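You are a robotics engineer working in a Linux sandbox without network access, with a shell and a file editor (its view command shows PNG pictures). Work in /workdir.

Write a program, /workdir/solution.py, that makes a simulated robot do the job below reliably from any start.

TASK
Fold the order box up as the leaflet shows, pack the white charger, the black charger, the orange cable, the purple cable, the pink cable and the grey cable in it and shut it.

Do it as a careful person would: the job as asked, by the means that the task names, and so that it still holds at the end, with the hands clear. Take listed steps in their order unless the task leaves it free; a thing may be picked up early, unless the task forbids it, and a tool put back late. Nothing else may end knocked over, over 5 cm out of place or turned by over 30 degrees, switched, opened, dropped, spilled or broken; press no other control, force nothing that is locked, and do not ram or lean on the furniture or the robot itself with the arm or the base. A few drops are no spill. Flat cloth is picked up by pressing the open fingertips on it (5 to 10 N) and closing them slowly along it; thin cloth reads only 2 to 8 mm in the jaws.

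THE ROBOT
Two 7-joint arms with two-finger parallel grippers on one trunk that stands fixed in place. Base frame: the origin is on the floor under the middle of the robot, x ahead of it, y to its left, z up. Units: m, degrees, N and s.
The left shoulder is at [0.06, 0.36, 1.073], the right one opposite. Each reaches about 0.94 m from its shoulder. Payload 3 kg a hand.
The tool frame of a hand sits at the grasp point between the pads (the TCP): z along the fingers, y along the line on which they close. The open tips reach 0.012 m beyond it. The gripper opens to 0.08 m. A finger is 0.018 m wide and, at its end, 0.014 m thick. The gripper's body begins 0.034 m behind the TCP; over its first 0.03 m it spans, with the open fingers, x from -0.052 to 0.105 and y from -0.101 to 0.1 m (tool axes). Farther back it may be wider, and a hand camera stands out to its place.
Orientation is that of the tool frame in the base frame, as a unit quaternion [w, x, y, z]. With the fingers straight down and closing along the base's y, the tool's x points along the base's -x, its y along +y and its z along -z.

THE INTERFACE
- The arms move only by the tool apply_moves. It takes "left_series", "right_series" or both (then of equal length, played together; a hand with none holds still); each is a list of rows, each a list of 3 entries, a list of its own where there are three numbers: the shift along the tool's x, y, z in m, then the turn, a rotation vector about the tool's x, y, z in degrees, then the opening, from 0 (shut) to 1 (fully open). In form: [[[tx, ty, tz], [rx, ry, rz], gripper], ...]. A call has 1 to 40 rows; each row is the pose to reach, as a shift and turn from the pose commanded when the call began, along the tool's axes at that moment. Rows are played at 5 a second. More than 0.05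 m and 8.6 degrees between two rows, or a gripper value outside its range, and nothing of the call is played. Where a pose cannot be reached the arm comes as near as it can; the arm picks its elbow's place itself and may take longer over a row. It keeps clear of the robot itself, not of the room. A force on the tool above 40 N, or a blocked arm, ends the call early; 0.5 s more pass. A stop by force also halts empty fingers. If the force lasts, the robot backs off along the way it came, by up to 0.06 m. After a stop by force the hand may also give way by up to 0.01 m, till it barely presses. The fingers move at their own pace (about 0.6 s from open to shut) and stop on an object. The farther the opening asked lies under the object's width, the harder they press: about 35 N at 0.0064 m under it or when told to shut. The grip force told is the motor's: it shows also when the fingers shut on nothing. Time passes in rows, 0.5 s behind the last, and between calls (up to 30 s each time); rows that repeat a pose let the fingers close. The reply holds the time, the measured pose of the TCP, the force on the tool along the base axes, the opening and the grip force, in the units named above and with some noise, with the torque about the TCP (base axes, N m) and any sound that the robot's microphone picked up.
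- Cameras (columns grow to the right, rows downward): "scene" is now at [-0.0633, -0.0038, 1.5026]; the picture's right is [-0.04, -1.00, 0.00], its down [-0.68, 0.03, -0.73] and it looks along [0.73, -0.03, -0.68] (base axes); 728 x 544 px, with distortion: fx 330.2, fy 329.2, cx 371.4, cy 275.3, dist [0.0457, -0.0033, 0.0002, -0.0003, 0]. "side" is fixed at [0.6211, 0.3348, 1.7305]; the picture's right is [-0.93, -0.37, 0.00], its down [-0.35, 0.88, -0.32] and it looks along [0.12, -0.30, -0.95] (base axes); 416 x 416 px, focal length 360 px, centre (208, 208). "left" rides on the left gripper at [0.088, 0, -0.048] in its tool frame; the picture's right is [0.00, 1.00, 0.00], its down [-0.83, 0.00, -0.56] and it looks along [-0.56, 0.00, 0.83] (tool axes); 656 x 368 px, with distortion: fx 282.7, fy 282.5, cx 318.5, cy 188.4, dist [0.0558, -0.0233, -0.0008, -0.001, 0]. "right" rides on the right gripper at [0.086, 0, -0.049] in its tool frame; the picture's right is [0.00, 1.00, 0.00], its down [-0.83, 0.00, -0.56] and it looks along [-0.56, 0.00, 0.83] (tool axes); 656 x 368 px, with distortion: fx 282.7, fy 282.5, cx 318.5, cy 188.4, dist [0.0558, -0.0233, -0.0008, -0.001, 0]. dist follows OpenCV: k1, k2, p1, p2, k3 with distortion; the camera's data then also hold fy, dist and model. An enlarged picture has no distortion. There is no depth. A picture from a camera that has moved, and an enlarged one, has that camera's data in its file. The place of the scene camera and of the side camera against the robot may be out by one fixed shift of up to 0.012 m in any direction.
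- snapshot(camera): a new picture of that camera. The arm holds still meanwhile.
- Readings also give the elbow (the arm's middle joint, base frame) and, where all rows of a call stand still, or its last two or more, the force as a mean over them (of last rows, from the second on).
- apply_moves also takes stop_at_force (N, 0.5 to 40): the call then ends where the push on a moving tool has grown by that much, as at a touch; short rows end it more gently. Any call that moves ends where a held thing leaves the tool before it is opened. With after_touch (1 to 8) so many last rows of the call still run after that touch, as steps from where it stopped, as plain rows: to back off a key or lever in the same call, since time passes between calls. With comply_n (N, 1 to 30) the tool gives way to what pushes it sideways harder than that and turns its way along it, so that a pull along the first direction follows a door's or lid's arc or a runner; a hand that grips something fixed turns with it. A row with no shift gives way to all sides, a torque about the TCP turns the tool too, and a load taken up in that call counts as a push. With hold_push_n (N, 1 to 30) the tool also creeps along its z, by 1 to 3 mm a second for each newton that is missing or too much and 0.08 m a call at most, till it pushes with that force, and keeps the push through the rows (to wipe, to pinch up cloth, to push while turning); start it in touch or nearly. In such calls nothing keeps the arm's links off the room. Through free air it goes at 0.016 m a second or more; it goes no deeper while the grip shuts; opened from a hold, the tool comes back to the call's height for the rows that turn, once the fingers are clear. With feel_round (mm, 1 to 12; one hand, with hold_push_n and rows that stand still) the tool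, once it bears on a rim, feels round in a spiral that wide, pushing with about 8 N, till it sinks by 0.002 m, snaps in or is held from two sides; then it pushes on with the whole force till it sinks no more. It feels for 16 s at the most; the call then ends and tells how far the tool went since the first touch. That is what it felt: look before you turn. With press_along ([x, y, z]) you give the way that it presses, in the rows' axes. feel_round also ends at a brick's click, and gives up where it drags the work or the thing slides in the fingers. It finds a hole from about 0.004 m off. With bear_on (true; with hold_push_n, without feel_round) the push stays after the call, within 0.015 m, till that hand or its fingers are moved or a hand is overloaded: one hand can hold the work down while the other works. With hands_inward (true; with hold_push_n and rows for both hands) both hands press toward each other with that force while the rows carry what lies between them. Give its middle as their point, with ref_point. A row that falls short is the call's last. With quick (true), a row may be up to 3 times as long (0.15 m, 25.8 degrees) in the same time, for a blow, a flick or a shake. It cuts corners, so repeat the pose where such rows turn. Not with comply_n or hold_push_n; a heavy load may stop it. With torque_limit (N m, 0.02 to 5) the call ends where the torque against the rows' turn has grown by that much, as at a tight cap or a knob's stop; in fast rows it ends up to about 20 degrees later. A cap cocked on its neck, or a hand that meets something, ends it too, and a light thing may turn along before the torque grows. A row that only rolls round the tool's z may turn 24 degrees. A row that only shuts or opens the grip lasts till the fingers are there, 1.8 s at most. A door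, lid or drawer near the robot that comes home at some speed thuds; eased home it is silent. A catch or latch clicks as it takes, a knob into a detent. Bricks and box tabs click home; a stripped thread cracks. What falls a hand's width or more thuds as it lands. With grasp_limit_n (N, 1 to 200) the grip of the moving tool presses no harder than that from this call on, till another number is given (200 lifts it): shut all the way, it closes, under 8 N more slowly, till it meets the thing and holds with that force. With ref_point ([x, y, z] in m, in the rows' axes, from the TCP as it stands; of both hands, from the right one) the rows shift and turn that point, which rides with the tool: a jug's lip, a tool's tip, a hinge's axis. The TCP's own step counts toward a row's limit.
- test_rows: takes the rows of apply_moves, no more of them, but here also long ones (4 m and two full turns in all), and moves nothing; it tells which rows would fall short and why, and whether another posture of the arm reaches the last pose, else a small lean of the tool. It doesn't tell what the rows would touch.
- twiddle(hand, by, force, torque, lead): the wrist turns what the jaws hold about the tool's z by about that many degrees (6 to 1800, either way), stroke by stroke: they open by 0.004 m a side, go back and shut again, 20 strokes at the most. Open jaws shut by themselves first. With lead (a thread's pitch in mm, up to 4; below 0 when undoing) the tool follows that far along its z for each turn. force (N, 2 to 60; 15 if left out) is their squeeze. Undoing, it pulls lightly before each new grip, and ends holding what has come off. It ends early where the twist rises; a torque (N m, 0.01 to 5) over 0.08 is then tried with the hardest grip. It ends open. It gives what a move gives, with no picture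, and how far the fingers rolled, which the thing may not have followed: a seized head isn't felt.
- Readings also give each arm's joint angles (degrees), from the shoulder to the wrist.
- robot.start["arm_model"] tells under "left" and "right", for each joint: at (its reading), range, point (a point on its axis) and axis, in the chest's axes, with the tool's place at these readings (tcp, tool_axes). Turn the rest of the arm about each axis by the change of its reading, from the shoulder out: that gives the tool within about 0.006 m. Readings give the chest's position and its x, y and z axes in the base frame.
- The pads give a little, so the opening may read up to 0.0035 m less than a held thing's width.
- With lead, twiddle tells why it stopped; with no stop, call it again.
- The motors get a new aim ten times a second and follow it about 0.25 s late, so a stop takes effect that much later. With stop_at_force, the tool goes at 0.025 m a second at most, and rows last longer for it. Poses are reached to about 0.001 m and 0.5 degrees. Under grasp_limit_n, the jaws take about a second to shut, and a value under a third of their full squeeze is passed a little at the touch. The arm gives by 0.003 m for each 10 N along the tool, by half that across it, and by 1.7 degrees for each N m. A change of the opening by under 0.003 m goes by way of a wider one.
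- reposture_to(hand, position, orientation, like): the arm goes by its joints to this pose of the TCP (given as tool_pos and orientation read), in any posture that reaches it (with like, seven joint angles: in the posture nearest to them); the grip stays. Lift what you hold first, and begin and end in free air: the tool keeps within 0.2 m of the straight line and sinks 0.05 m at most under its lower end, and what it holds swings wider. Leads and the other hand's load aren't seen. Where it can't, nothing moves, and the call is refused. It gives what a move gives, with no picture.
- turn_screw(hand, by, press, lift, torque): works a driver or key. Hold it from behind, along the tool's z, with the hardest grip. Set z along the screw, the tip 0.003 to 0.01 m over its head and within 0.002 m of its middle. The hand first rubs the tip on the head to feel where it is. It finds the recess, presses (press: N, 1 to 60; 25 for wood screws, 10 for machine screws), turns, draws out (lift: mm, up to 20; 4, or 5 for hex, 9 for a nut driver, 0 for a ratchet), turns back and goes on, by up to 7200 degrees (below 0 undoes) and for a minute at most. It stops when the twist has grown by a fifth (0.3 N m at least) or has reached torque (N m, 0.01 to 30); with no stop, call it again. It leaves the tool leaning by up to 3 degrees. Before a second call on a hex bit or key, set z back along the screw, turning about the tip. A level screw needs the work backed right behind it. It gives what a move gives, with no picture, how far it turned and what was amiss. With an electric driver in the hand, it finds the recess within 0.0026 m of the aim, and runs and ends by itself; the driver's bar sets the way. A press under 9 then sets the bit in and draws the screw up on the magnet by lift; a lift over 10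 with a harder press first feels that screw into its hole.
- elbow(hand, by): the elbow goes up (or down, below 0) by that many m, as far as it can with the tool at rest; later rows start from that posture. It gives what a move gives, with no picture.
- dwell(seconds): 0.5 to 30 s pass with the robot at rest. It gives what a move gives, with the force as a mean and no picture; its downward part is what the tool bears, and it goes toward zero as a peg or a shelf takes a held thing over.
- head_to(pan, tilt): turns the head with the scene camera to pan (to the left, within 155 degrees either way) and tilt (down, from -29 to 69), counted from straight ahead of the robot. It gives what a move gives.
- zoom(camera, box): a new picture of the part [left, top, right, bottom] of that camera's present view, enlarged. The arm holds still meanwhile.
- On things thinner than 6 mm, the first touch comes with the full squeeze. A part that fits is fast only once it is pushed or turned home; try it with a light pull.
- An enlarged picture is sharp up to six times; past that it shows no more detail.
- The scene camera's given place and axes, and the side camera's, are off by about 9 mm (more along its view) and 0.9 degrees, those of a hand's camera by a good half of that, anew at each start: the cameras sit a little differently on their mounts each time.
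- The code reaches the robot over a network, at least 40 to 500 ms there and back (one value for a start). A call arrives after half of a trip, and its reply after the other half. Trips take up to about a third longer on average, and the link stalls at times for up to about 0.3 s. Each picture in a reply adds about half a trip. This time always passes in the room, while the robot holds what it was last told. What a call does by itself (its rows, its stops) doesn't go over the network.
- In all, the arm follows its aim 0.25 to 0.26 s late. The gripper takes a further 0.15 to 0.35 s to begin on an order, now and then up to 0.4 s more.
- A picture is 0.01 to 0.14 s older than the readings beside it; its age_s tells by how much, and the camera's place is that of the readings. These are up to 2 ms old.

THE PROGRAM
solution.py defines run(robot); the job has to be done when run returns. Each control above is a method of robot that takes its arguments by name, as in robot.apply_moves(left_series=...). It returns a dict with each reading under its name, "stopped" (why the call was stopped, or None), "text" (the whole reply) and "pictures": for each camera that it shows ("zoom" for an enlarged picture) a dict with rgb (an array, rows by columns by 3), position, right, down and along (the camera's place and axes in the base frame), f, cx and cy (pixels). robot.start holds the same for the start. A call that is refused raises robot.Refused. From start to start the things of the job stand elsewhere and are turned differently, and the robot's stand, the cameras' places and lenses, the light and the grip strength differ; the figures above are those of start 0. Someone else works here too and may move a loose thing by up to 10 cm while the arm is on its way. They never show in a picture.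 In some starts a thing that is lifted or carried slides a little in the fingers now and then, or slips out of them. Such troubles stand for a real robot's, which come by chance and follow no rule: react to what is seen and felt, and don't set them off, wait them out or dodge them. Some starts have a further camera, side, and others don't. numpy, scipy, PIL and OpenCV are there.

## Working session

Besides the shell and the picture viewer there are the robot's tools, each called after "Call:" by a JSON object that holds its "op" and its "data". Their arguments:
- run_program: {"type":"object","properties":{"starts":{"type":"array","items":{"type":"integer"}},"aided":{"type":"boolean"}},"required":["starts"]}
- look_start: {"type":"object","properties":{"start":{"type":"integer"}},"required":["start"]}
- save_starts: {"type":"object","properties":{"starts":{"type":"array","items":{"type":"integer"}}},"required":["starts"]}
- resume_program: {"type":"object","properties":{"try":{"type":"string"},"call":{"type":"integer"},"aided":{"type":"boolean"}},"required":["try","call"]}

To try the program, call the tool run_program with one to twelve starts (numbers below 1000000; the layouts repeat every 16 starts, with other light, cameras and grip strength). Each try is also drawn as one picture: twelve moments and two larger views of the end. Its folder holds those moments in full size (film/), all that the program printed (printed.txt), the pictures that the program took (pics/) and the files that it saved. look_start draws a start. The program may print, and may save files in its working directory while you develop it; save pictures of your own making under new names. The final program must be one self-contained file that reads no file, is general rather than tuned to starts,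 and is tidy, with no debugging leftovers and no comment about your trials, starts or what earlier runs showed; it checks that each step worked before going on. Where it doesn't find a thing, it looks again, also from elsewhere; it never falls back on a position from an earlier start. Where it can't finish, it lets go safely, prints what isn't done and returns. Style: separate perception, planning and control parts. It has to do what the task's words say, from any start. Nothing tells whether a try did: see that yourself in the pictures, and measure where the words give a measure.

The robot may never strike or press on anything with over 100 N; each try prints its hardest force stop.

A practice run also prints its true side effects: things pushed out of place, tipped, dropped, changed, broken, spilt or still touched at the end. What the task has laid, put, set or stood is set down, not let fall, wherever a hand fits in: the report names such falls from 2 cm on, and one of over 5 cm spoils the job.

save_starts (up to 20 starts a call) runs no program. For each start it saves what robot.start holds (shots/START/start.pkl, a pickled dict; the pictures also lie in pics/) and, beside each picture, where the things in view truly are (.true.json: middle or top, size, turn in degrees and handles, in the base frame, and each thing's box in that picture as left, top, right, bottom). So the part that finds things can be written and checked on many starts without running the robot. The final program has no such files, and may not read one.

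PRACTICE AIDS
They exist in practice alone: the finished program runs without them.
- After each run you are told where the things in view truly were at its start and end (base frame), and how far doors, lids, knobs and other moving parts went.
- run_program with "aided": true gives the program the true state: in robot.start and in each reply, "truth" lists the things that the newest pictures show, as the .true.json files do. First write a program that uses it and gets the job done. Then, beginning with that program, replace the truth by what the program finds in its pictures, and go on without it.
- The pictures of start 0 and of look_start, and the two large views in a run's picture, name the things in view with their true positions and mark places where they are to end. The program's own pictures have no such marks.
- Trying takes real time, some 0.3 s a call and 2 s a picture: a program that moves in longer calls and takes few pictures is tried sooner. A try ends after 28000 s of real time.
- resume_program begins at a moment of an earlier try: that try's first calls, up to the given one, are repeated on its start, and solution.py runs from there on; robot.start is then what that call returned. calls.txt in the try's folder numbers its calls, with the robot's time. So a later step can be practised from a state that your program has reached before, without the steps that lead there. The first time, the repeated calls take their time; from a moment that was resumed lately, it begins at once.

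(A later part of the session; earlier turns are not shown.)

```bash
cd /workdir; cat src/c1_goods.py src/c2_folds.py; cat dev/dbg.py dev/lg dev/ed.py
```

```text
# ======================================================================================
# Planning: reach, routes and grasps
# ======================================================================================

SHOULDERS = {"left": np.array([60.0, 360.0, 1073.0]), "right": np.array([60.0, -360.0, 1073.0])}
SIDE = {"left": 1, "right": -1}
CARRY = 32.0          # how high the goods are carried over the table
GRASP_Z = 5.0         # how high the finger tips are at a grasp
STORE_Y = -225.0      # to the right of this the goods are out of the way of the folding

Grasp = namedtuple("Grasp", "hand pose item width")


def bearing(hand, xy):
    return heading(np.asarray(xy)[:2] - SHOULDERS[hand][:2])


def twist(hand, pose):
    """How far the wrist is turned from the middle of its range, for a hand that points down."""
    return wrap(heading(-pose.R[:, 0]) - bearing(hand, pose.p) + 45 * SIDE[hand])


def reaches(hand, pose):
    along = pose.R[:, 2]
    span = pose.p - 207 * along - SHOULDERS[hand]
    aside = np.linalg.norm(span - (span @ along) * along)
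    return np.hypot(aside - 88, span @ along) < 712 and abs(twist(hand, pose)) < 152


def route(hand, start, goal, level):
    """Up to the level, across and down, turning the wrist the way that it can turn."""
    up, over = (shifted(pose, Z * max(level + TIP - pose.p[2], 0)) for pose in (start, goal))
    up = up._replace(p=np.r_[up.p[:2], max(up.p[2], min(over.p[2], up.p[2] + 60))])
    swing = (twist(hand, goal) + bearing(hand, goal.p)
             - twist(hand, start) - bearing(hand, start.p))
    halfway = between(up, over, 0.5)
    if abs(swing) > 120:
        halfway = halfway._replace(R=turn(Z, swing / 2) @ start.R)
    return [up, halfway, over, goal]


def parked(table, hand):
    return table.down(330, 620 * SIDE[hand], 300, gap=FULL_GAP)


def looking(table, hand, xy, yaw, z, ahead, radius=770.0):
    """A pose from which the hand's camera sees that place, `ahead` of the fingers."""
    shoulder = SHOULDERS[hand][:2]
    span = xy[:2] - ahead * towards(yaw) - shoulder
    span *= min(1.0, radius / np.linalg.norm(span))
    return table.down(*(shoulder + span), z, yaw, FULL_GAP)


def looking_at_item(table, grasp):
    """Sees the item at a slant, clear of the hand's shadow, and near to its grasp."""
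    xy, straight = grasp.item.xy, bearing(grasp.hand, grasp.item.xy)
    yaw = straight + np.clip(wrap(heading(-grasp.pose.R[:, 0]) - straight), -45, 45)
    if np.linalg.norm(xy - SHOULDERS[grasp.hand][:2]) > 800:
        yaw = straight
    return looking(table, grasp.hand, xy, yaw, 150, 75, radius=790.0)


def distances(points, outline):
    """How far the points lie outside the convex hull of the outline, at the least."""
    hull = cv2.convexHull(np.asarray(outline, np.float32))[:, 0].astype(float)
    edges = np.roll(hull, -1, axis=0) - hull
    normals = np.c_[edges[:, 1], -edges[:, 0]] / np.linalg.norm(edges, axis=1, keepdims=True)
    return np.max(points[:, :2] @ normals.T - np.sum(hull * normals, 1), axis=1)


def apart(a, b):
    return min(distances(a, b).min(), distances(b, a).min())


def hand_points(pose):
    """Points on the fingers, the body and the camera of a hand."""
    fingers = [(x, s * (pose.gap / 2 + out * (FINGER_THICK + back / 8)), back)
               for x in (-FINGER_HALF, 0, FINGER_HALF) for s in SIGNS for out in (0, 1)
               for back in (0, 10, 20)]
    body = [(x, y, back) for x in (-31, 31) for y in range(-100, 101, 25) for back in (47, 110)]
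    camera = [(x, y, 57) for x in (70, 105) for y in (-25, 25)]
    return pose.p + (np.array(fingers + body + camera) * [1, 1, -1] + Z * TIP) @ pose.R.T


def leeway(pose, table, things):
    """How much room the hand has. `things` are outlines, each with its height."""
    points = table.frame.from_base(hand_points(pose))
    room = min(np.min(table.clearance(points) + 0.25 * points[:, 2]) - 4, 2 * points[:, 2].min())
    for outline, height in things:
        if height > GRASP_Z:
            room = min(room, np.maximum(distances(points, outline), points[:, 2] - height).min())
    return room


def as_things(items):
    return [(item.outline(), item.kind.height) for item in items]


def grasp_options(item, table, upright):
    """Ways to grasp the item, each with its cost. Upright ones will do for packing.

    To reach farther the hand may lean, and the closing jaws may turn and pull the item.
    """
    kind = item.kind
    turns = (product(["right"], (0, 180), [0]) if upright
             else product(HANDS, (0, 90, 180, 270), (0, -22, 22)))
    for hand, quarter, skew in turns:
        yaw, lengthwise = item.yaw + quarter + skew, quarter % 180 > 0
        off = yaw - bearing(hand, item.xy)
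        ahead, aside = np.sign(cos(off)), -np.sign(sin(off))
        cost = 70 * (hand == "left") + 0.8 * abs(skew) + 0.03 * abs(wrap(off))
        middle, width = item.xy, kind.width
        leans, slides = product(range(0, 41, 5), (0, 6, 12)), (0, -4, 4, -9, 9)
        jaws = [(width + 22, 0), (width + 10, 0), (width + 34, 5), (width + 46, 14)]
        if upright:
            leans, slides, jaws = [(0, 0)], [0], jaws[:2]
        elif lengthwise and skew:
            continue
        elif lengthwise:
            middle = item.place([PRONGS / 2 * bool(kind.prongs), 0])
            width = kind.length + PRONGS * bool(kind.prongs)
            cost, slides, jaws = cost + (70 if kind.prongs else 25), [0], [(FULL_GAP, 0)]
        for (lean, roll), slide, (gap, pull) in product(leans, slides, jaws):
            z = GRASP_Z + (gap / 2 + FINGER_THICK) * sin(roll) + FINGER_HALF * sin(lean) / 2
            if z + width / 2 * sin(roll) < kind.height - 6:
                shift = -aside * pull * towards(yaw + 90)
                spot = (*(middle + shift + slide * towards(yaw)), yaw)
                yield (cost + lean + 3 * roll + abs(slide) + pull + 4 * (gap < width + 11), hand,
                       partial(leaning, table, spot, z, gap, roll * aside, -lean * ahead),
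                       Item(item.name, item.xy + shift, item.yaw + skew), width)


def leaning(table, spot, z, gap, roll, lean):
    return table.frame.moved(*spot).down(0, 0, z, 0, gap, roll, lean)


def plan_grasp(item, table, things, upright=False):
    """The best grasp of the item, or None."""
    best, chosen = np.inf, None
    for cost, hand, make_pose, held, width in sorted(grasp_options(item, table, upright),
                                                    key=lambda option: option[0]):
        if cost >= best:
            break
        pose = make_pose()
        room = leeway(pose, table, things) if reaches(hand, pose) else -1
        if room > 0 and cost + 6 * max(5 - room, 0) < best:
            best, chosen = cost + 6 * max(5 - room, 0), Grasp(hand, pose, held, width)
    return chosen


def carried(grasp, goal):
    """The pose of the hand that has brought the grasped item to the goal."""
    R = turn(Z, goal.yaw - grasp.item.yaw)
    return Pose(np.r_[goal.xy, 0] + R @ (grasp.pose.p - np.r_[grasp.item.xy, 0]),
                R @ grasp.pose.R, min(grasp.width + 14, FULL_GAP))


def plan_spot(grasp, table, things):
    """A free place for the grasped item from which it can be packed, or None."""
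    item, options = grasp.item, []
    for x, y, more in product(np.arange(table.edge + 50, 800, 14), np.arange(-500, 0, 12),
                              (0, -25, 25, -50, 50)):
        xy = np.array([x, y], float)
        goal = Item(item.name, xy, item.yaw + more + bearing(grasp.hand, xy)
                    - bearing(grasp.hand, item.xy))
        outside = y + 20 + 20 * abs(sin(goal.yaw)) > STORE_Y - 8
        options.append((np.linalg.norm(xy - item.xy) + 0.3 * abs(more) + 1000 * outside, goal))
    for _, goal in sorted(options, key=lambda option: option[0]):
        outline, pose = goal.outline(), carried(grasp, goal)
        if (outline[:, 0].min() > table.edge + 25 and table.clearance(outline).min() > 20
                and reaches(grasp.hand, pose)
                and np.linalg.norm(goal.xy - SHOULDERS["right"][:2]) < 770
                and all(apart(outline, other) > 24 for other, _ in things)
                and leeway(pose, table, things) > 4 and plan_grasp(goal, table, things, True)):
            return goal
    return None


def footprint(box):
    """The box as outlines with heights."""
    placed = box.placements()
    corners = [raised(PANELS[name].outline, CARD) @ placed[name][0].T + placed[name][1]
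               for name in PANELS]
    square = 2.0 * np.array(list(product(SIGNS, SIGNS)))
    return [((c[:, None, :2] + square).reshape(-1, 2), c[:, 2].max() - box.frame.origin[2])
            for c in corners]


def swept(box, goal):
    """What the box passes over on its way to the goal."""
    steps = [footprint(box._replace(frame=box.frame.blend(goal, share)))
             for share in np.linspace(0, 1, 5)]
    return [(np.concatenate([outline for outline, _ in panel]), panel[0][1])
            for panel in zip(*steps)]


# Each row of three is filled from both ends, and then spread to take the middle one.
SLOTS = {"white charger": (-34, -32), "black charger": (-34, 42), "orange cable": (38, -32),
         "purple cable": (38, 42), "pink cable": (3, -32), "grey cable": (3, 42)}


def packed(frame, grasp):
    """Where the grasped item is to lie in the box, and the hand's pose for that."""
    x, y = SLOTS[grasp.item.name]
    yaw = frame.yaw - 90 + grasp.item.yaw - heading(-grasp.pose.R[:, 0])
    if grasp.item.kind.prongs:
        y -= PRONGS / 2 * sin(yaw - frame.yaw)
    return (Item(grasp.item.name, frame.to_base([x, y, 0])[:2], yaw),
            frame.down(x, y, GRASP_Z + CARD, -90, grasp.width + 5))


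def spreading(frame, x, y):
    """Shut fingers go down between two items, and push them apart as they open."""
    return [frame.down(x, y, 9, -90, gap) for gap in (12, 20, 28, 36, 44, 52, 58, 58, 58, 58, 50, 50)]


# ======================================================================================
# Planning: the folds. Each function gives way points for a box in that frame.
# Card keeps about half of the angle that it was bent to, so most folds go beyond their aim.
# ======================================================================================

ON_TABLE = -0.7     # a finger tip that is to lift the edge of flat card
OVER_TABLE = 0.6    # one that is to push it along


def together(poses):
    """Turns a list of poses for both hands into a path for each hand."""
    return {hand: [pair[hand] for pair in poses] for hand in HANDS}


def folding_place(table):
    return table.frame.moved(table.edge + 92, 45, 18)


def packing_place(table):
    """Here the lid reaches over the table's edge, so that it can be pinched."""
    return table.frame.moved(table.edge + 103, 45, 70)


def at_ends(frame, z, out=0.0):
    """Shut fingers that clamp the flat blank between the flap's end and an ear's end."""
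    ends = {"left": (-50, 341.2), "right": (-112, -143.1)}
    return {hand: frame.down(ends[hand][0], ends[hand][1] + side * out, z, -90 * side,
                             about_x=6 * side, edge=(0, -side * FINGER_HALF))
            for hand, side in SIDE.items()}


def pressing(frame, hand, z):
    """Open finger tips on the flat lid (left hand) or front (right hand)."""
    side = SIDE[hand]
    return frame.down(0.3 * min(z - CARD, 0), {"left": 190, "right": -165}[hand], z, -90 * side,
                      70, about_x=-10 * side, edge=(0, FINGER_HALF * side))


def at_side(frame, hand, x, z, lean, y=25.0):
    """An open hand on its own side of the box, leaning towards the middle."""
    side = SIDE[hand]
    return frame.down(side * x, side * y, z, -90 - 90 * side, FULL_GAP, about_y=-side * lean,
                      edge=(-side * FINGER_HALF, 0))


def on_base(frame, hand, z):
    return at_side(frame, hand, 42, z + 2 * FINGER_HALF * sin(12), -12, y=45)


def raise_side(frame, hand, angle):
    """Pushes against the side's edge while lifting it, then bends it over to its stop."""
    def arc(a):
        return (HALF_X + 40 * cos(a) + 1.5 * sin(a), min(1.5 + 40 * sin(a) - 1.5 * cos(a), 37),
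                np.interp(a, (90, 130), (-10, -30)))

    low = ON_TABLE if hand == "left" else -4    # the near side reaches over the table's edge
    lift = [(150, z, 4) for z in (12, 6, 2)]
    lift += [(x, low, 4) for x in (150, 148, 142, 138, 134.5, 134.5, 134.5)]
    lift += [(HALF_X + WALL * cos(a) - 7, low + 47 * sin(a), min(4, 9 - 0.4 * a))
             for a in (4, 9, 15, 22, 30, 40)]
    if angle > 20:
        lift = [(150, 12, 0), (150, 12, 0), (133, 16, 0), (122, 27, -5)]
    angles = [*range(58, 158, 11), 157, 157, 146, 135, 146, 157, 157, 157, *range(146, 58, -11)]
    return [at_side(frame, hand, *point) for point in
            [(150, 70, 0), *lift, *map(arc, angles), (125, 45, -10), (125, 70, -10)]]


def fold_ear(frame, sx, sy):
    """Sweeps the ear inward, then pinches it against its side."""
    yaw = -90 * sy

    def sweep(angle, z=16, out=0):
        along = np.array([-sx * sin(angle), sy * cos(angle)])
        normal = np.array([sx * cos(angle), sy * sin(angle)])
        x, y = (sx * 93, sy * EAR_Y) + 10.4 * along + (FINGER_HALF + 1.5 + out) * normal
        return frame.down(x, y, z, yaw + sx * sy * (angle - 90), 46, about_y=-out / 4 * (sx > 0))

    def jaws(inner, outer, y, z=16):
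        return frame.down(sx * (inner + outer) / 2, sy * (EAR_Y + y), z, yaw, outer - inner)

    return ([sweep(15, 70, 32), sweep(15, 16, 32), sweep(20, 16, 6)]
            + [sweep(a) for a in np.linspace(28, 90, 9)]
            + [sweep(90), jaws(60, 100, -8)] + [jaws(68, 95, -26)] * 3 + [jaws(83, 93, -36)] * 7
            + [jaws(66, 96, -26)] * 2 + [jaws(56, 102, -10), jaws(56, 106, 22)]
            + [jaws(56, 106, 22), jaws(56, 106, 22, 70)])


def bridge(frame):
    """The shut left hand on the base; its body then holds both sides upright."""
    return [frame.down(x, y, z, -90) for x, y, z in
            [(0, 78, 70), (0, 78, 25), (-0.5, 82, 6), (-1, 74, 1), (-2, 75, -7)]]


def behind_front(frame, y, z, lean=0.0, gap=0.0):
    return frame.down(0, y, z, gap=gap, about_x=lean, edge=(0, gap / 2 + FINGER_THICK))


def crease_rim(frame):
    """Pushes against the front's edge while lifting it, so that it kinks at the rim."""
    arc = [(3, 101.5, -3), (6, 101.5, 0), (9, 101.5, 5), (12, 101.3, 12), (15, 101, 20),
           (18, 100.5, 25), (22, 99.5, 30), (26, 98, 32), (30, 95, 33), (35, 90, 35),
           (40, 86, 35), (45, 82, 35), (50, 82, 35), (55, 82, 35), (60, 82, 35), (60, 82, 35)]
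    return ([behind_front(frame, y, ON_TABLE, -5) for y in (-193, -190.5, -188, -188, -188)]
            + [behind_front(frame, -HALF_Y - radius * cos(a), radius * sin(a) + ON_TABLE, lean)
               for a, radius, lean in arc])


def astride_front(frame, inside, outside, z, lean=0.0):
    gap = (inside - outside) / cos(lean)
    return frame.down(0, inside, z, gap=gap, about_x=lean, edge=(0, gap / 2))


def roll_front(frame):
    """Raises the front against the ears and rolls its inner wall over them."""
    def under(wall, rim, lean, gap):
        y, z = WALL * towards(wall) + 35 * towards(wall + rim) + 1.5 * towards(wall + rim - 90)
        return behind_front(frame, -HALF_Y - y, 1.5 + z, lean, gap)

    return ([behind_front(frame, -180, 12, 0, 30), behind_front(frame, -165, 24, 5, 30),
             under(0, 75, 12, 30), under(0, 75, 12, 30)]
            + [under(a, 75 - a / 18, 15, 30 + a / 6) for a in [*range(5, 91, 5), 90]]
            + [astride_front(frame, *at) for at in
               [(-52, -94, 62, 15), (-48, -90, 53, 15), (-51, -89, 39, 15), (-61, -89, 27, 10),
                (-71, -89, 23, 5)] for _ in range(3)])


def holding_front(frame, gap, z=22.0):
    return frame.down(-40, -83, z, gap=gap, about_y=-15)


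def along_lid(angle):
    return np.array([0, cos(angle), sin(angle)])


def on_lid(back, lid, along, off=0.0):
    """A point of the lid's middle line, `off` before its inner face."""
    return ((0, HALF_Y, CARD / 2) + WALL * along_lid(back) + along * along_lid(back + lid)
            + off * along_lid(back + lid + 90))


def at_flap(frame, back, lid, flap, gap, out=0.0):
    onward = along_lid(back + lid + flap)
    along = -X * cos(35) - onward * sin(35)
    return frame.aimed(on_lid(back, lid, LID_LENGTH) + 21 * onward + 58 * X - along * out,
                       along, onward, gap)


def crease_back_and_flap(frame, back):
    """With the flap pinched: raises the back wall, lets it sink halfway and bends the flap."""
    folds = [(a, a / 30, 0) for a in np.arange(90, back, -5)[::-1]] + [(92, 4, 0)] * 6
    folds += [(a, 3, 0) for a in range(85, 49, -5)] + [(50, 3, a) for a in range(7, 120, 7)]
    folds += [(50, 3, 119)] * 3 + [(48, 1, a) for a in range(112, 60, -7)]
    return [at_flap(frame, *fold, 0) for fold in folds]


def at_wing(box, hand, angle, gap, out=0.0):
    back, lid = box.folds["back"], box.folds["lid"]
    outward = SIDE[hand] * X * cos(angle) + along_lid(back + lid + 90) * sin(angle)
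    tips = on_lid(back, lid, 118) + SIDE[hand] * LID_HALF * X + outward * (22 + out)
    return box.frame.aimed(tips, -outward, along_lid(back + lid), gap)


def clamping(frame, points):
    """Level hands against both wings; a point is back, lid, x, the box's slide and `off`."""
    along = {"left": (-1, -0.2, -0.12), "right": (1, 0, -0.08)}
    return {hand: [frame.aimed(on_lid(back, lid, 118, off) + (side * x + 1, slide, 0), along[hand],
                               along_lid(back + lid - 80), 0)
                   for back, lid, x, slide, off in points] for hand, side in SIDE.items()}


def swing_lid(box):
    """Carries the clamped lid up and over, till its wings are inside the walls."""
    back, lid = box.folds["back"], box.folds["lid"]
    points = [(back + (90 - back) * share, lid + (10 - lid) * share, 84, -10 * share, 22)
              for share in np.linspace(0, 1, 13)]
    points += [(90, a, 84, max(-10 - 0.7 * (a - 10), -40), 22) for a in range(11, 69, 3)]
    return clamping(box.frame, points)


def on_top(frame, slope, y=0.0, z=0.0):
    """The left hand with one finger behind the box and one on the lid."""
    z += WALL + CARD + 71 * sin(slope) / cos(slope) - FULL_GAP * sin(25)
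    return frame.down(0, 88 + y, z, -180, FULL_GAP, about_x=-25, edge=(0, FULL_GAP / 2))


def against_flap(frame, slope, angle, off=0.0):
    """The level right hand with a corner of its shut fingers on the outside of the flap.

    The lid rises by `slope` towards the front, and the flap falls by `angle`.
    """
    fold = on_lid(90, 90 - slope, LID_LENGTH)
    radius = min(33.0, fold[2] - 59)
    corner = fold + radius * along_lid(180 + angle) + (CARD / 2 + off) * along_lid(90 + angle)
    return frame.aimed(corner + (-56, -FINGER_THICK, FINGER_HALF), (1, 0.15, -0.12), Z, 0)


import builtins, pickle, time
np.set_printoptions(precision=2,suppress=True,linewidth=220)
def log(*a):
    with open('log.txt','a') as f: builtins.print(*a,file=f)
SH={'left side':'LS','right side':'RS','left front ear':'LFE','right front ear':'RFE','left back ear':'LBE','right back ear':'RBE','front wall':'FW','wall top':'WT','inner wall':'IW','back wall':'BW','lid':'LID','left lid wing':'LW','right lid wing':'RW','lid flap':'FL'}
TRUTH={}
def note_truth(r):
    for t in r.get('truth') or []: TRUTH[t['name'].replace('order box ','')]=t
_call=Arms.call
COUNT=[0]
def dbg_call(self,control,**a):
    import sys
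    r=_call(self,control,**a); note_truth(r); COUNT[0]+=1
    f=sys._getframe(1); names=[]
    while f is not None and len(names)<1:
        n=f.f_code.co_name
        if n not in('move','grip','call','reposture','snap','zoom','zoom_box','zoom_table','travel','feel','see_box','<listcomp>','<lambda>','run','<module>'): names.append(f'{n}:{f.f_lineno}')
        f=f.f_back
    t={x['name'].replace('order box ',''):x for x in r.get('truth') or []}
    s=' '.join(f"{SH[n]}={t[n]['now']:.0f}" for n in SH if n in t and abs(t[n]['now'])>1.5)
    bx=TRUTH.get('order box'); hs=''
    B=Frame(bx['centre'][0]*1000,bx['centre'][1]*1000,740,bx['yaw']) if bx else Frame(0,0,740)
    if control in('snapshot','zoom'):
        key='zoom' if control=='zoom' else a['camera']
        p=dict(r['pictures'][key]); p['rgb']=cv2.imencode('.png',p['rgb'])[1]
        pickle.dump(dict(pic=p,camera=a['camera'],reply={k:v for k,v in self.reply.items() if k not in('pictures','truth','arm_model')},truth=dict(TRUTH),fresh=list(t),where=names),open(f"v{COUNT[0]:03d}_{a['camera']}.pkl",'wb'))
        hs=a['camera']
    else:
        for h in HANDS:
            F=self.force(h)
            if h+'_series' in a or a.get('hand')==h or np.linalg.norm(F)>2.5:
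                hs+=f" {h[0]}:{','.join(f'{v:.0f}' for v in B.from_base(self.pose(h).p))} F{','.join(f'{v:.0f}' for v in B.R.T@F+0.0)} g{self.gap(h):.1f}"
                if control=='reposture_to' or JOINTS: hs+=' J'+','.join(f'{v:.0f}' for v in self.joints(h))
    box=f"B{B.xy[0]:.0f},{B.xy[1]:.0f},{B.yaw:.0f}"+(f" tilt{bx['tilt']}" if bx['tilt'] else '') if 'order box' in t else ''
    log(f"{COUNT[0]} t{self.reply['time_s']:.0f} {'<'.join(names)} {box} {s} |{hs}".replace('-0,','0,').replace('-0 ','0 '))
    extra=[l for l in r['text'].split('\n') if not l.startswith(('left_','right_','chest','head','time','left joints allow','stops so far','right joints allow'))]
    if extra and control not in('snapshot','zoom'): log('    !!',[e[:220] for e in extra])
    return r
JOINTS=False
Arms.call=dbg_call
NM={('side',1):'right side',('side',-1):'left side',('wing',1):'right lid wing',('wing',-1):'left lid wing','back':'back wall','lid':'lid','flap':'lid flap','front':'front wall','rim':'wall top','inner':'inner wall',('ear',1,1):'right back ear',('ear',-1,1):'left back ear',('ear',1,-1):'right front ear',('ear',-1,-1):'left front ear'}
_fit=fit_box
def fit_box(views,box,hinges=(),*a,**k):
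    b,q=_fit(views,box,hinges,*a,**k); t=TRUTH.get('order box'); e=''
    if t: e=f"err {((b.frame.xy-np.array(t['centre'][:2])*1000)@b.frame.R[:2,:2]).round(1)} {b.frame.yaw-t['yaw']:.1f}"
    log(f"    FIT {'+'.join(v.camera[0] for v in views)} q{q:.2f} {b.frame.origin.round(1)} {b.frame.yaw:.1f} {e}",' '.join(f"{SH[NM[h]]}:{b.folds[h]:.0f}/{TRUTH.get(NM[h],{}).get('now',-999):.0f}" for h in hinges))
    pickle.dump(dict(o=b.frame.origin,yaw=b.frame.yaw,folds=b.folds,prior=(box.frame.origin,box.frame.yaw,box.folds)),open(f'fit{COUNT[0]:03d}.pk','wb'))
    return b,q
_find=find_items
def find_items(view,names,*a,**k):
    f=_find(view,names,*a,**k); s=''
    for n in names:
        if n not in f: s+=f' {n[:3]}:MISS'; continue
        it,sc=f[n]; t=TRUTH.get(n)
        s+=f' {n[:3]}:{sc:.2f}'+(f"{(it.xy+8.5*towards(it.yaw)*(it.kind is CHARGER)-np.array(t['centre'][:2])*1000).round()}{wrap(it.yaw-t['yaw'],360 if it.kind is CHARGER else 180):.0f}" if t else f'{it.xy.round()}')
    log('    ITEMS',s); return f
_view=Eyes._view
def dbg_view(self,camera,picture):
    pickle.dump(dict(self.mounts,height=self.height),open('cal.pk','wb')); return _view(self,camera,picture)
Eyes._view=dbg_view

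def plain(job):
    p=job.place; t=p.table
    return dict(count=COUNT[0],left=len(job.steps),title=job.steps[0][0],mounts=p.eyes.mounts,casts=p.eyes.casts,height=p.eyes.height,box=(p.box.frame.origin,p.box.frame.yaw,p.box.folds),
        items={n:tuple(i) for n,i in p.items.items()},packed={n:tuple(i) for n,i in job.packer.packed.items()},told={h:tuple(q) for h,q in p.arms.told.items()},
        table=None if t is None else (t.edge,t.room.astype(np.float16)),wide={k:v for k,v in p.eyes.wide.picture.items() if k!='rgb'},truth=TRUTH,
        extra={k:v for k,v in vars(job.folder).items() if k not in('place','arms','eyes')})
_attempt=Job.attempt
def dbg_attempt(self,title,step):
    log(f'== {title} @{COUNT[0]}'); pickle.dump(plain(self),open(f'st{COUNT[0]:03d}.pk','wb'))
    if STOP and title.startswith(STOP): raise SystemExit
    return _attempt(self,title,step)
Job.attempt=dbg_attempt
STATE=None; STOP=None
def restore(robot):
    import base64,zlib
    d=pickle.loads(zlib.decompress(base64.b64decode(STATE))); COUNT[0]=d['count']; TRUTH.update(d['truth'])
    def init(self,call):
        self.call=call; self.mounts,self.casts,self.height=d['mounts'],d['casts'],d['height']
        self.wide=View('scene',dict(d['wide'],rgb=np.zeros((544,728,3))),self.mounts['scene'])
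    Eyes.__init__=init
    job=Job(robot); p=job.place; titles=[t for t,_ in job.steps]
    job.steps=job.steps[titles.index(d['title']):] if d['title'] in titles else job.steps[-d['left']:]
    p.box=Box(Frame(*d['box'][0],d['box'][1]),d['box'][2]); p.items={n:Item(*i) for n,i in d['items'].items()}
    job.packer.packed={n:Item(*i) for n,i in d['packed'].items()}; p.arms.told={h:Pose(*q) for h,q in d['told'].items()}
    vars(job.folder).update(d['extra'])
    t=p.table=Table.__new__(Table); t.frame=Frame(0,0,d['height']); t.plan=Plan((440,1100),(-620,520),3.0); t.edge,t.room=d['table'][0],d['table'][1].astype(float)
    return job
def main(job): job.run()
def run(robot):
    note_truth(robot.start)
    try: main(restore(robot) if STATE else Job(robot))
    except SystemExit: pass
    except Exception as e:
        import traceback; log('CRASH',' < '.join(f'{f.name}:{f.lineno}' for f in traceback.extract_tb(e.__traceback__)[::-1][:4]),repr(e)[:200]); builtins.print('CRASH',str(e)[:80])
def test(arms,**paths):
    n=max(len(p) for p in paths.values())
    r=arms.robot.test_rows(**{h+'_series':[arms._relative(h,p[min(i,len(p)-1)]) for i in range(n)] for h,p in paths.items()})
    return r['text']
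#!/bin/bash
# lg START [from-regex] : log of the latest run of that start
d=$(ls -d /workdir/runs/*_start$1 /workdir/runs/*_start$1_* /workdir/runs/$1 2>/dev/null | sort | tail -1)
sed -E 's/\.0\b//g; s/, /,/g; s/  +/ /g; s/\[ /[/g; s/; the commanded pose (is now|now lies).*//; s/\(the readings are from after the stop\)//; s/ g(79\.[0-9]|80)\b//g; s/ F-?[01],-?[01],-?[01]\b//g; s/the force on the tool //; s/ (LS|RS|LFE|RFE|LBE|RBE|FW)=(88|89|90|91)//g; s/ WT=(7[89]|8[012]) IW=(98|99|10[012])//' $d/log.txt | grep -vE '\|(left|right|scene)$' | sed -n "/${2:-.}/,\$p" | cut -c1-190
def sub(f,old,new):
    p='/workdir/src/'+[n for n in __import__('os').listdir('/workdir/src') if n.startswith(f)][0]; s=open(p).read()
    assert s.count(old)==1,(s.count(old),old); open(p,'w').write(s.replace(old,new))
def cut(f,a,b,new):
    p='/workdir/src/'+[n for n in __import__('os').listdir('/workdir/src') if n.startswith(f)][0]; s=open(p).read()
    assert s.count(a)==1,(s.count(a),a); i=s.index(a); j=s.index(b,i+1) if b else len(s); open(p,'w').write(s[:i]+new+s[j:])
```

```bash
cd /workdir; cat runs/*/log.txt | grep '!!' | sed -E 's/[0-9]+(\.[0-9]+)?/N/g; s/left|right/H/g' | cut -c1-330 | sort | uniq -c | sort -rn | head -30; ls runs | tail -12
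```

```text
     54     !! ["stopped in row N (H hand): the force on the tool changed by as much as was asked; the commanded pose now lies on the row's line, as far along as the tool got"]
      8     !! ['stopped in row N (H hand): the force on the tool passed its limit at N N (the readings are from after the stop); the commanded pose is now the measured one']
      1     !! ['stopped in row N (H hand): the held thing H the tool; the commanded pose is now the measured one']
      1     !! ['stopped in row N (H hand): the arm was blocked (hand on something outside); the commanded pose is now the measured one']
      1     !! ['heard: click, click']
      1     !! ['H hand out of reach, approached as far as the arm can: row N (row N: the arm would meet the other arm; short by N m and N degrees)']
      1     !! ['H hand out of reach, approached as far as the arm can: row N (row N: joint N at its end (N is at the shoulder); short by N m and N degrees)']
047_start9
048_start10
048_start14
048_start2
049_start2
050_start2
051_start2
052_start2
053_start2
054_start2
055_start2
056_start2
```

```bash
cd /workdir; dev/lg 053* '== fold the front' | sed -n '1,45p'; dev/lg 056* '== swing' | head -50
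```

```text
== fold the front wall @96
97 t236 fold_front:1544 B624,44,19 LS=76 RS=76 | l:0,78,38 g0.1 r:-1,-209,27 g0
98 t240 fold_front:1546 B625,44,18 LS=80 RS=77 LBE=104 RBE=103 | l:1,70,21 F1,-3,29 g0.1 r:1,-209,14 g0
99 t245 fold_front:1549 B623,47,18 LBE=110 RBE=108 FW=10 WT=61 IW=14 | l:1,67,20 F1,-3,27 g0.1 r:-1,-151,74 F0,-2,1 g0
100 t247 fold_front:1550 B623,47,18 LS=82 RS=79 LBE=110 RBE=108 WT=28 IW=3 | l:1,66,20 F0,-4,28 g0.1 r:2,-228,83 g29.8
102 t249 fold_front:1553 B623,47,18 LS=83 RS=79 LBE=110 RBE=108 WT=28 IW=3 | l:1,66,20 F-1,-4,26 g0.1 r:0,-228,23 g29.8
103 t258 fold_front:1554 B622,48,18 LFE=96 RFE=101 LBE=115 WT=77 IW=16 | l:1,65,17 F2,-4,21 g0.1 r:1,-77,58 F1,1,6 g42.4
104 t261 fold_front:1554 B622,48,18 LBE=104 WT=78 IW=87 | l:2,66,17 F3,-5,20 g0.1 r:0,-82,36 F0,5,3 g19.4
105 t263 fold_front:1555 B624,44,19 WT=75 IW=93 | l:1,134,82
106 t266 fold_front:1556 B624,43,18 WT=67 IW=90 | r:0,-77,31 F0,0,2 g25
107 t268 fold_front:1558 B624,45,18 WT=71 IW=109 | r:1,-83,30 g9
108 t270 fold_front:1559 B624,45,18 WT=71 IW=109 | r:1,-84,30 g9.3
109 t271 fold_front:1561 B624,45,18 WT=72 IW=108 | r:1,-83,27 F-2,1,10 g9.3
110 t272 fold_front:1561 B624,45,18 WT=72 IW=108 | r:2,-84,24 F1,0,10 g9.3
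111 t273 fold_front:1561 B624,45,18 WT=74 IW=106 | r:1,-83,20 F0,0,11 g9.3
112 t275 fold_front:1561 B624,45,18 WT=76 IW=104 | r:2,-83,20 F-5,1,18 g9.3
113 t276 fold_front:1561 B624,45,18 | r:2,-83,19 F-4,0,23 g9.4
 !! ['heard: click,click']
114 t278 fold_front:1562 B624,45,18 | r:2,-83,20 F-1,0,3 g24.6
115 t281 fold_front:1563 B624,45,18 | r:0,-84,91 g24.6
 FIT l+r q0.97 [624.4 43.6 740.1] 18.3 err [-0. -1.4] 0.3 
== turn the box @117
118 t286 park:1291 B624,45,18 | l:-99,635,311
119 t287 turn_tray:1570 B624,45,18 | r:-44,-84,85 g30.4
120 t289 turn_tray:1572 B624,45,18 | r:-43,-85,33 g30.4
121 t291 turn_tray:1573 B624,44,19 | r:-44,-83,33 g9.4
122 t296 turn_tray:1574 B638,44,70 | r:-43,-84,36 g9.4
 FIT s q0.70 [635.8 44.6 740.1] 70.3 err [-0.1 2.3] 0.3 
== crease the back wall and the flap @123
124 t299 crease_lid:1582 B638,44,70 | l:107,359,152 J-40,14,13,166,78,87,-88
125 t301 crease_lid:1583 B638,44,70 | l:66,331,2 g50.2
126 t303 crease_lid:1584 B638,44,70 | l:66,331,2 g2.8
127 t312 crease_lid:1585 B638,44,70 FL=84 | l:67,199,190 F0,-1,-2 g2.7
128 t316 crease_lid:1585 B638,44,70 tilt1 FL=63 | l:67,219,188 g2.7
129 t318 crease_lid:1586 B639,44,70 tilt1 | l:156,199,247 g23.6
130 t320 crease_lid:1587 B639,44,70 | r:-43,-83,35 g30.3
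131 t322 crease_lid:1588 B639,44,70 WT=78 LID=4 FL=58 | r:-202,-16,214 g60.3
 FIT s q0.51 [639.6 43.3 740.1] 70.2 err [-0.4 -0.9] 0.2 
 FIT s q0.79 [640.2 43.9 740.1] 69.9 err [0.3 -1.1] -0.1 BW:22/-0 FL:24/58
== crease the lid's wings @132
133 t327 crease_wings:1594 B639,44,70 BW=24 LID=4 FL=58 | r:-221,221,166 g60.3 J-24,12,41,167,126,81,-64
134 t331 crease_wings:1596 B639,44,70 BW=24 LID=4 FL=58 | l:194,221,72 g59.6 r:-189,220,67 g60.3
 !! ['stopped in row 16 (left hand): passed its limit at 40 N 
CRASH move:1216 < crease_wings:1596 < attempt:1680 < dbg_attempt:1761 Stopped('stopped in row 16 (left hand): passed its limit at 40 N 
== swing the lid over @231
232 t551 park:1298 B637,47,71 | l:442,477,312 r:-732,75,312
 FIT s q0.76 [636.8 47.2 740.1] 70.7 err [0.1 0.2] -0.3 
 FIT s q0.83 [637.9 47.5 740.1] 70.6 err [0.8 -0.7] -0.4 BW:27/27
234 t554 swing_lid:1632 B637,47,71 BW=27 LID=4 LW=50 RW=50 FL=58 | l:215,222,204 J-57,26,37,130,53,87,-108
235 t559 swing_lid:1632 B637,47,71 BW=27 LID=4 LW=50 RW=50 FL=58 | r:-209,222,204 J38,-5,-14,169,131,74,-128
236 t561 swing_lid:1633 B637,47,71 BW=27 LID=4 LW=50 RW=50 FL=58 | l:214,221,103 g0.3 r:-205,225,104 g0
 FIT l+r+s q0.66 [637.8 47.3 740.1] 70.6 err [0.5 -0.7] -0.4 
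 FIT l+r+s q0.70 [635.7 47.6 740.1] 70.7 err [0.1 1.4] -0.3 BW:29/27 LID:2/4 LW:51/50 RW:50/50
240 t563 swing_lid:1637 B637,47,71 BW=27 LID=4 LW=50 RW=50 FL=58 | l:139,227,98 g0.3 r:-132,228,100 g0
241 t567 swing_lid:1638 B636,46,70 BW=26 LID=4 LW=99 RW=97 FL=58 | l:98,226,106 F8,0,-1 g0.3 r:-99,221,105 F-8,1,1 g0
242 t575 swing_lid:1640 B674,33,71 LID=51 LW=104 RW=93 FL=58 | l:101,-18,107 F7,1,2 g0.3 r:-98,-22,106 F-7,-1,-1 g0
243 t577 swing_lid:1640 B674,33,71 LID=66 LW=103 RW=93 FL=58 | l:102,-28,78 F7,0,2 g0.3 r:-98,-32,77 F-6,0,-1 g0
244 t579 swing_lid:1641 B673,34,71 LID=66 LW=87 RW=87 | l:133,-30,77 g0.3 r:-131,-31,77 g0
245 t581 swing_lid:1642 B673,34,71 LID=66 LW=87 RW=87 FL=58 | l:202,39,252 r:-202,43,253 g0
 FIT l+r+s q0.98 [674.9 34.3 740.1] 70.5 err [0.9 -1.7] -0.5 
 FIT l+r+s q0.99 [674.7 34.2 740.1] 70.5 err [0.7 -1.5] -0.5 LID:66/66
== tuck in the flap @248
249 t585 tuck_flap:1651 B673,34,71 WT=78 BW=90 LID=66 LW=87 RW=87 FL=58 | l:1,65,247 J-14,16,42,124,-36,22,-54
250 t587 tuck_flap:1652 B673,34,71 BW=90 LID=66 LW=87 RW=87 FL=58 | l:1,95,158 r:-159,-125,130 g0
 FIT l+r q0.81 [674.5 33.4 740.1] 69.9 err [-0. -1.6] -1.1 
 FIT l+r q0.58 [681. 51.3 740.1] 70.1 err [19. -1.6] -0.9 LID:68/66
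253 t590 tuck_flap:1656 B673,34,71 WT=78 BW=90 LID=66 RW=87 FL=58 | l:19,62,88 r:-50,-113,119 g0
254 t591 tuck_flap:1658 B674,33,71 WT=78 BW=90 LID=68 RW=87 FL=58 | l:20,57,75 F1,1,2
255 t596 tuck_flap:1659 B670,34,69 BW=89 LID=71 FL=109 | l:19,57,74 F4,8,2 r:-51,-87,86 F-5,-9,3 g0
257 t598 tuck_flap:1662 B670,34,69 BW=89 LID=73 FL=109 | l:19,57,71 F2,14,15 r:-51,-89,80 F-5,-11,2 g0
258 t599 tuck_flap:1662 B670,34,69 BW=89 LID=76 FL=108 | l:19,57,67 F2,15,16 r:-51,-90,72 F-5,-12,1 g0
259 t601 tuck_flap:1662 B671,34,69 BW=90 LID=77 FL=107 | l:19,57,64 F3,12,17 r:-51,-91,68 F-5,-9,-1 g0
260 t602 tuck_flap:1664 B674,35,70 BW=90 LID=79 FL=96 | l:18,56,60 F1,3,5 r:-50,-115,69 g0
261 t603 tuck_flap:1665 B675,34,70 BW=90 LID=79 LW=87 RW=87 | l:18,57,60 F1,2,5 r:-141,-120,139 g0
263 t605 tuck_flap:1668 B676,33,70 BW=90 LID=84 LW=88 RW=88 | l:18,57,53 F0,2,5
264 t606 tuck_flap:1668 B676,33,70 BW=90 LID=89 LW=88 RW=88 | l:18,57,48 F1,2,6
265 t608 tuck_flap:1668 B676,33,70 BW=90 LID=91 LW=88 RW=88 | l:18,57,45 F1,1,9
266 t609 tuck_flap:1669 B675,34,70 WT=78 BW=90 LID=91 RW=88 | l:18,87,149
 FIT l+r q0.85 [676.9 34.4 740.1] 69.2 err [1.1 -1.6] -0.8 
 FIT l+r q0.87 [677.2 33.6 740.1] 69.1 err [0.4 -2.2] -0.9 LID:89/91
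269 t612 park:1295 B675,34,70 BW=90 LID=91 LW=88 RW=88 | r:-178,-130,250 g0
270 t615 park:1297 B675,34,70 BW=90 LID=91 LW=88 RW=88 | r:-732,100,313 g0 J-16,-33,-27,150,-16,61,-30
271 t620 park:1298 B675,34,70 | l:435,526,313 r:-732,101,312
 FIT s q0.92 [676.6 33.9 740.1] 69.6 err [0.5 -1.5] -0.4 
 FIT s q0.96 [676.6 34. 740.1] 69.6 err [0.6 -1.5] -0.4 LID:87/91
```

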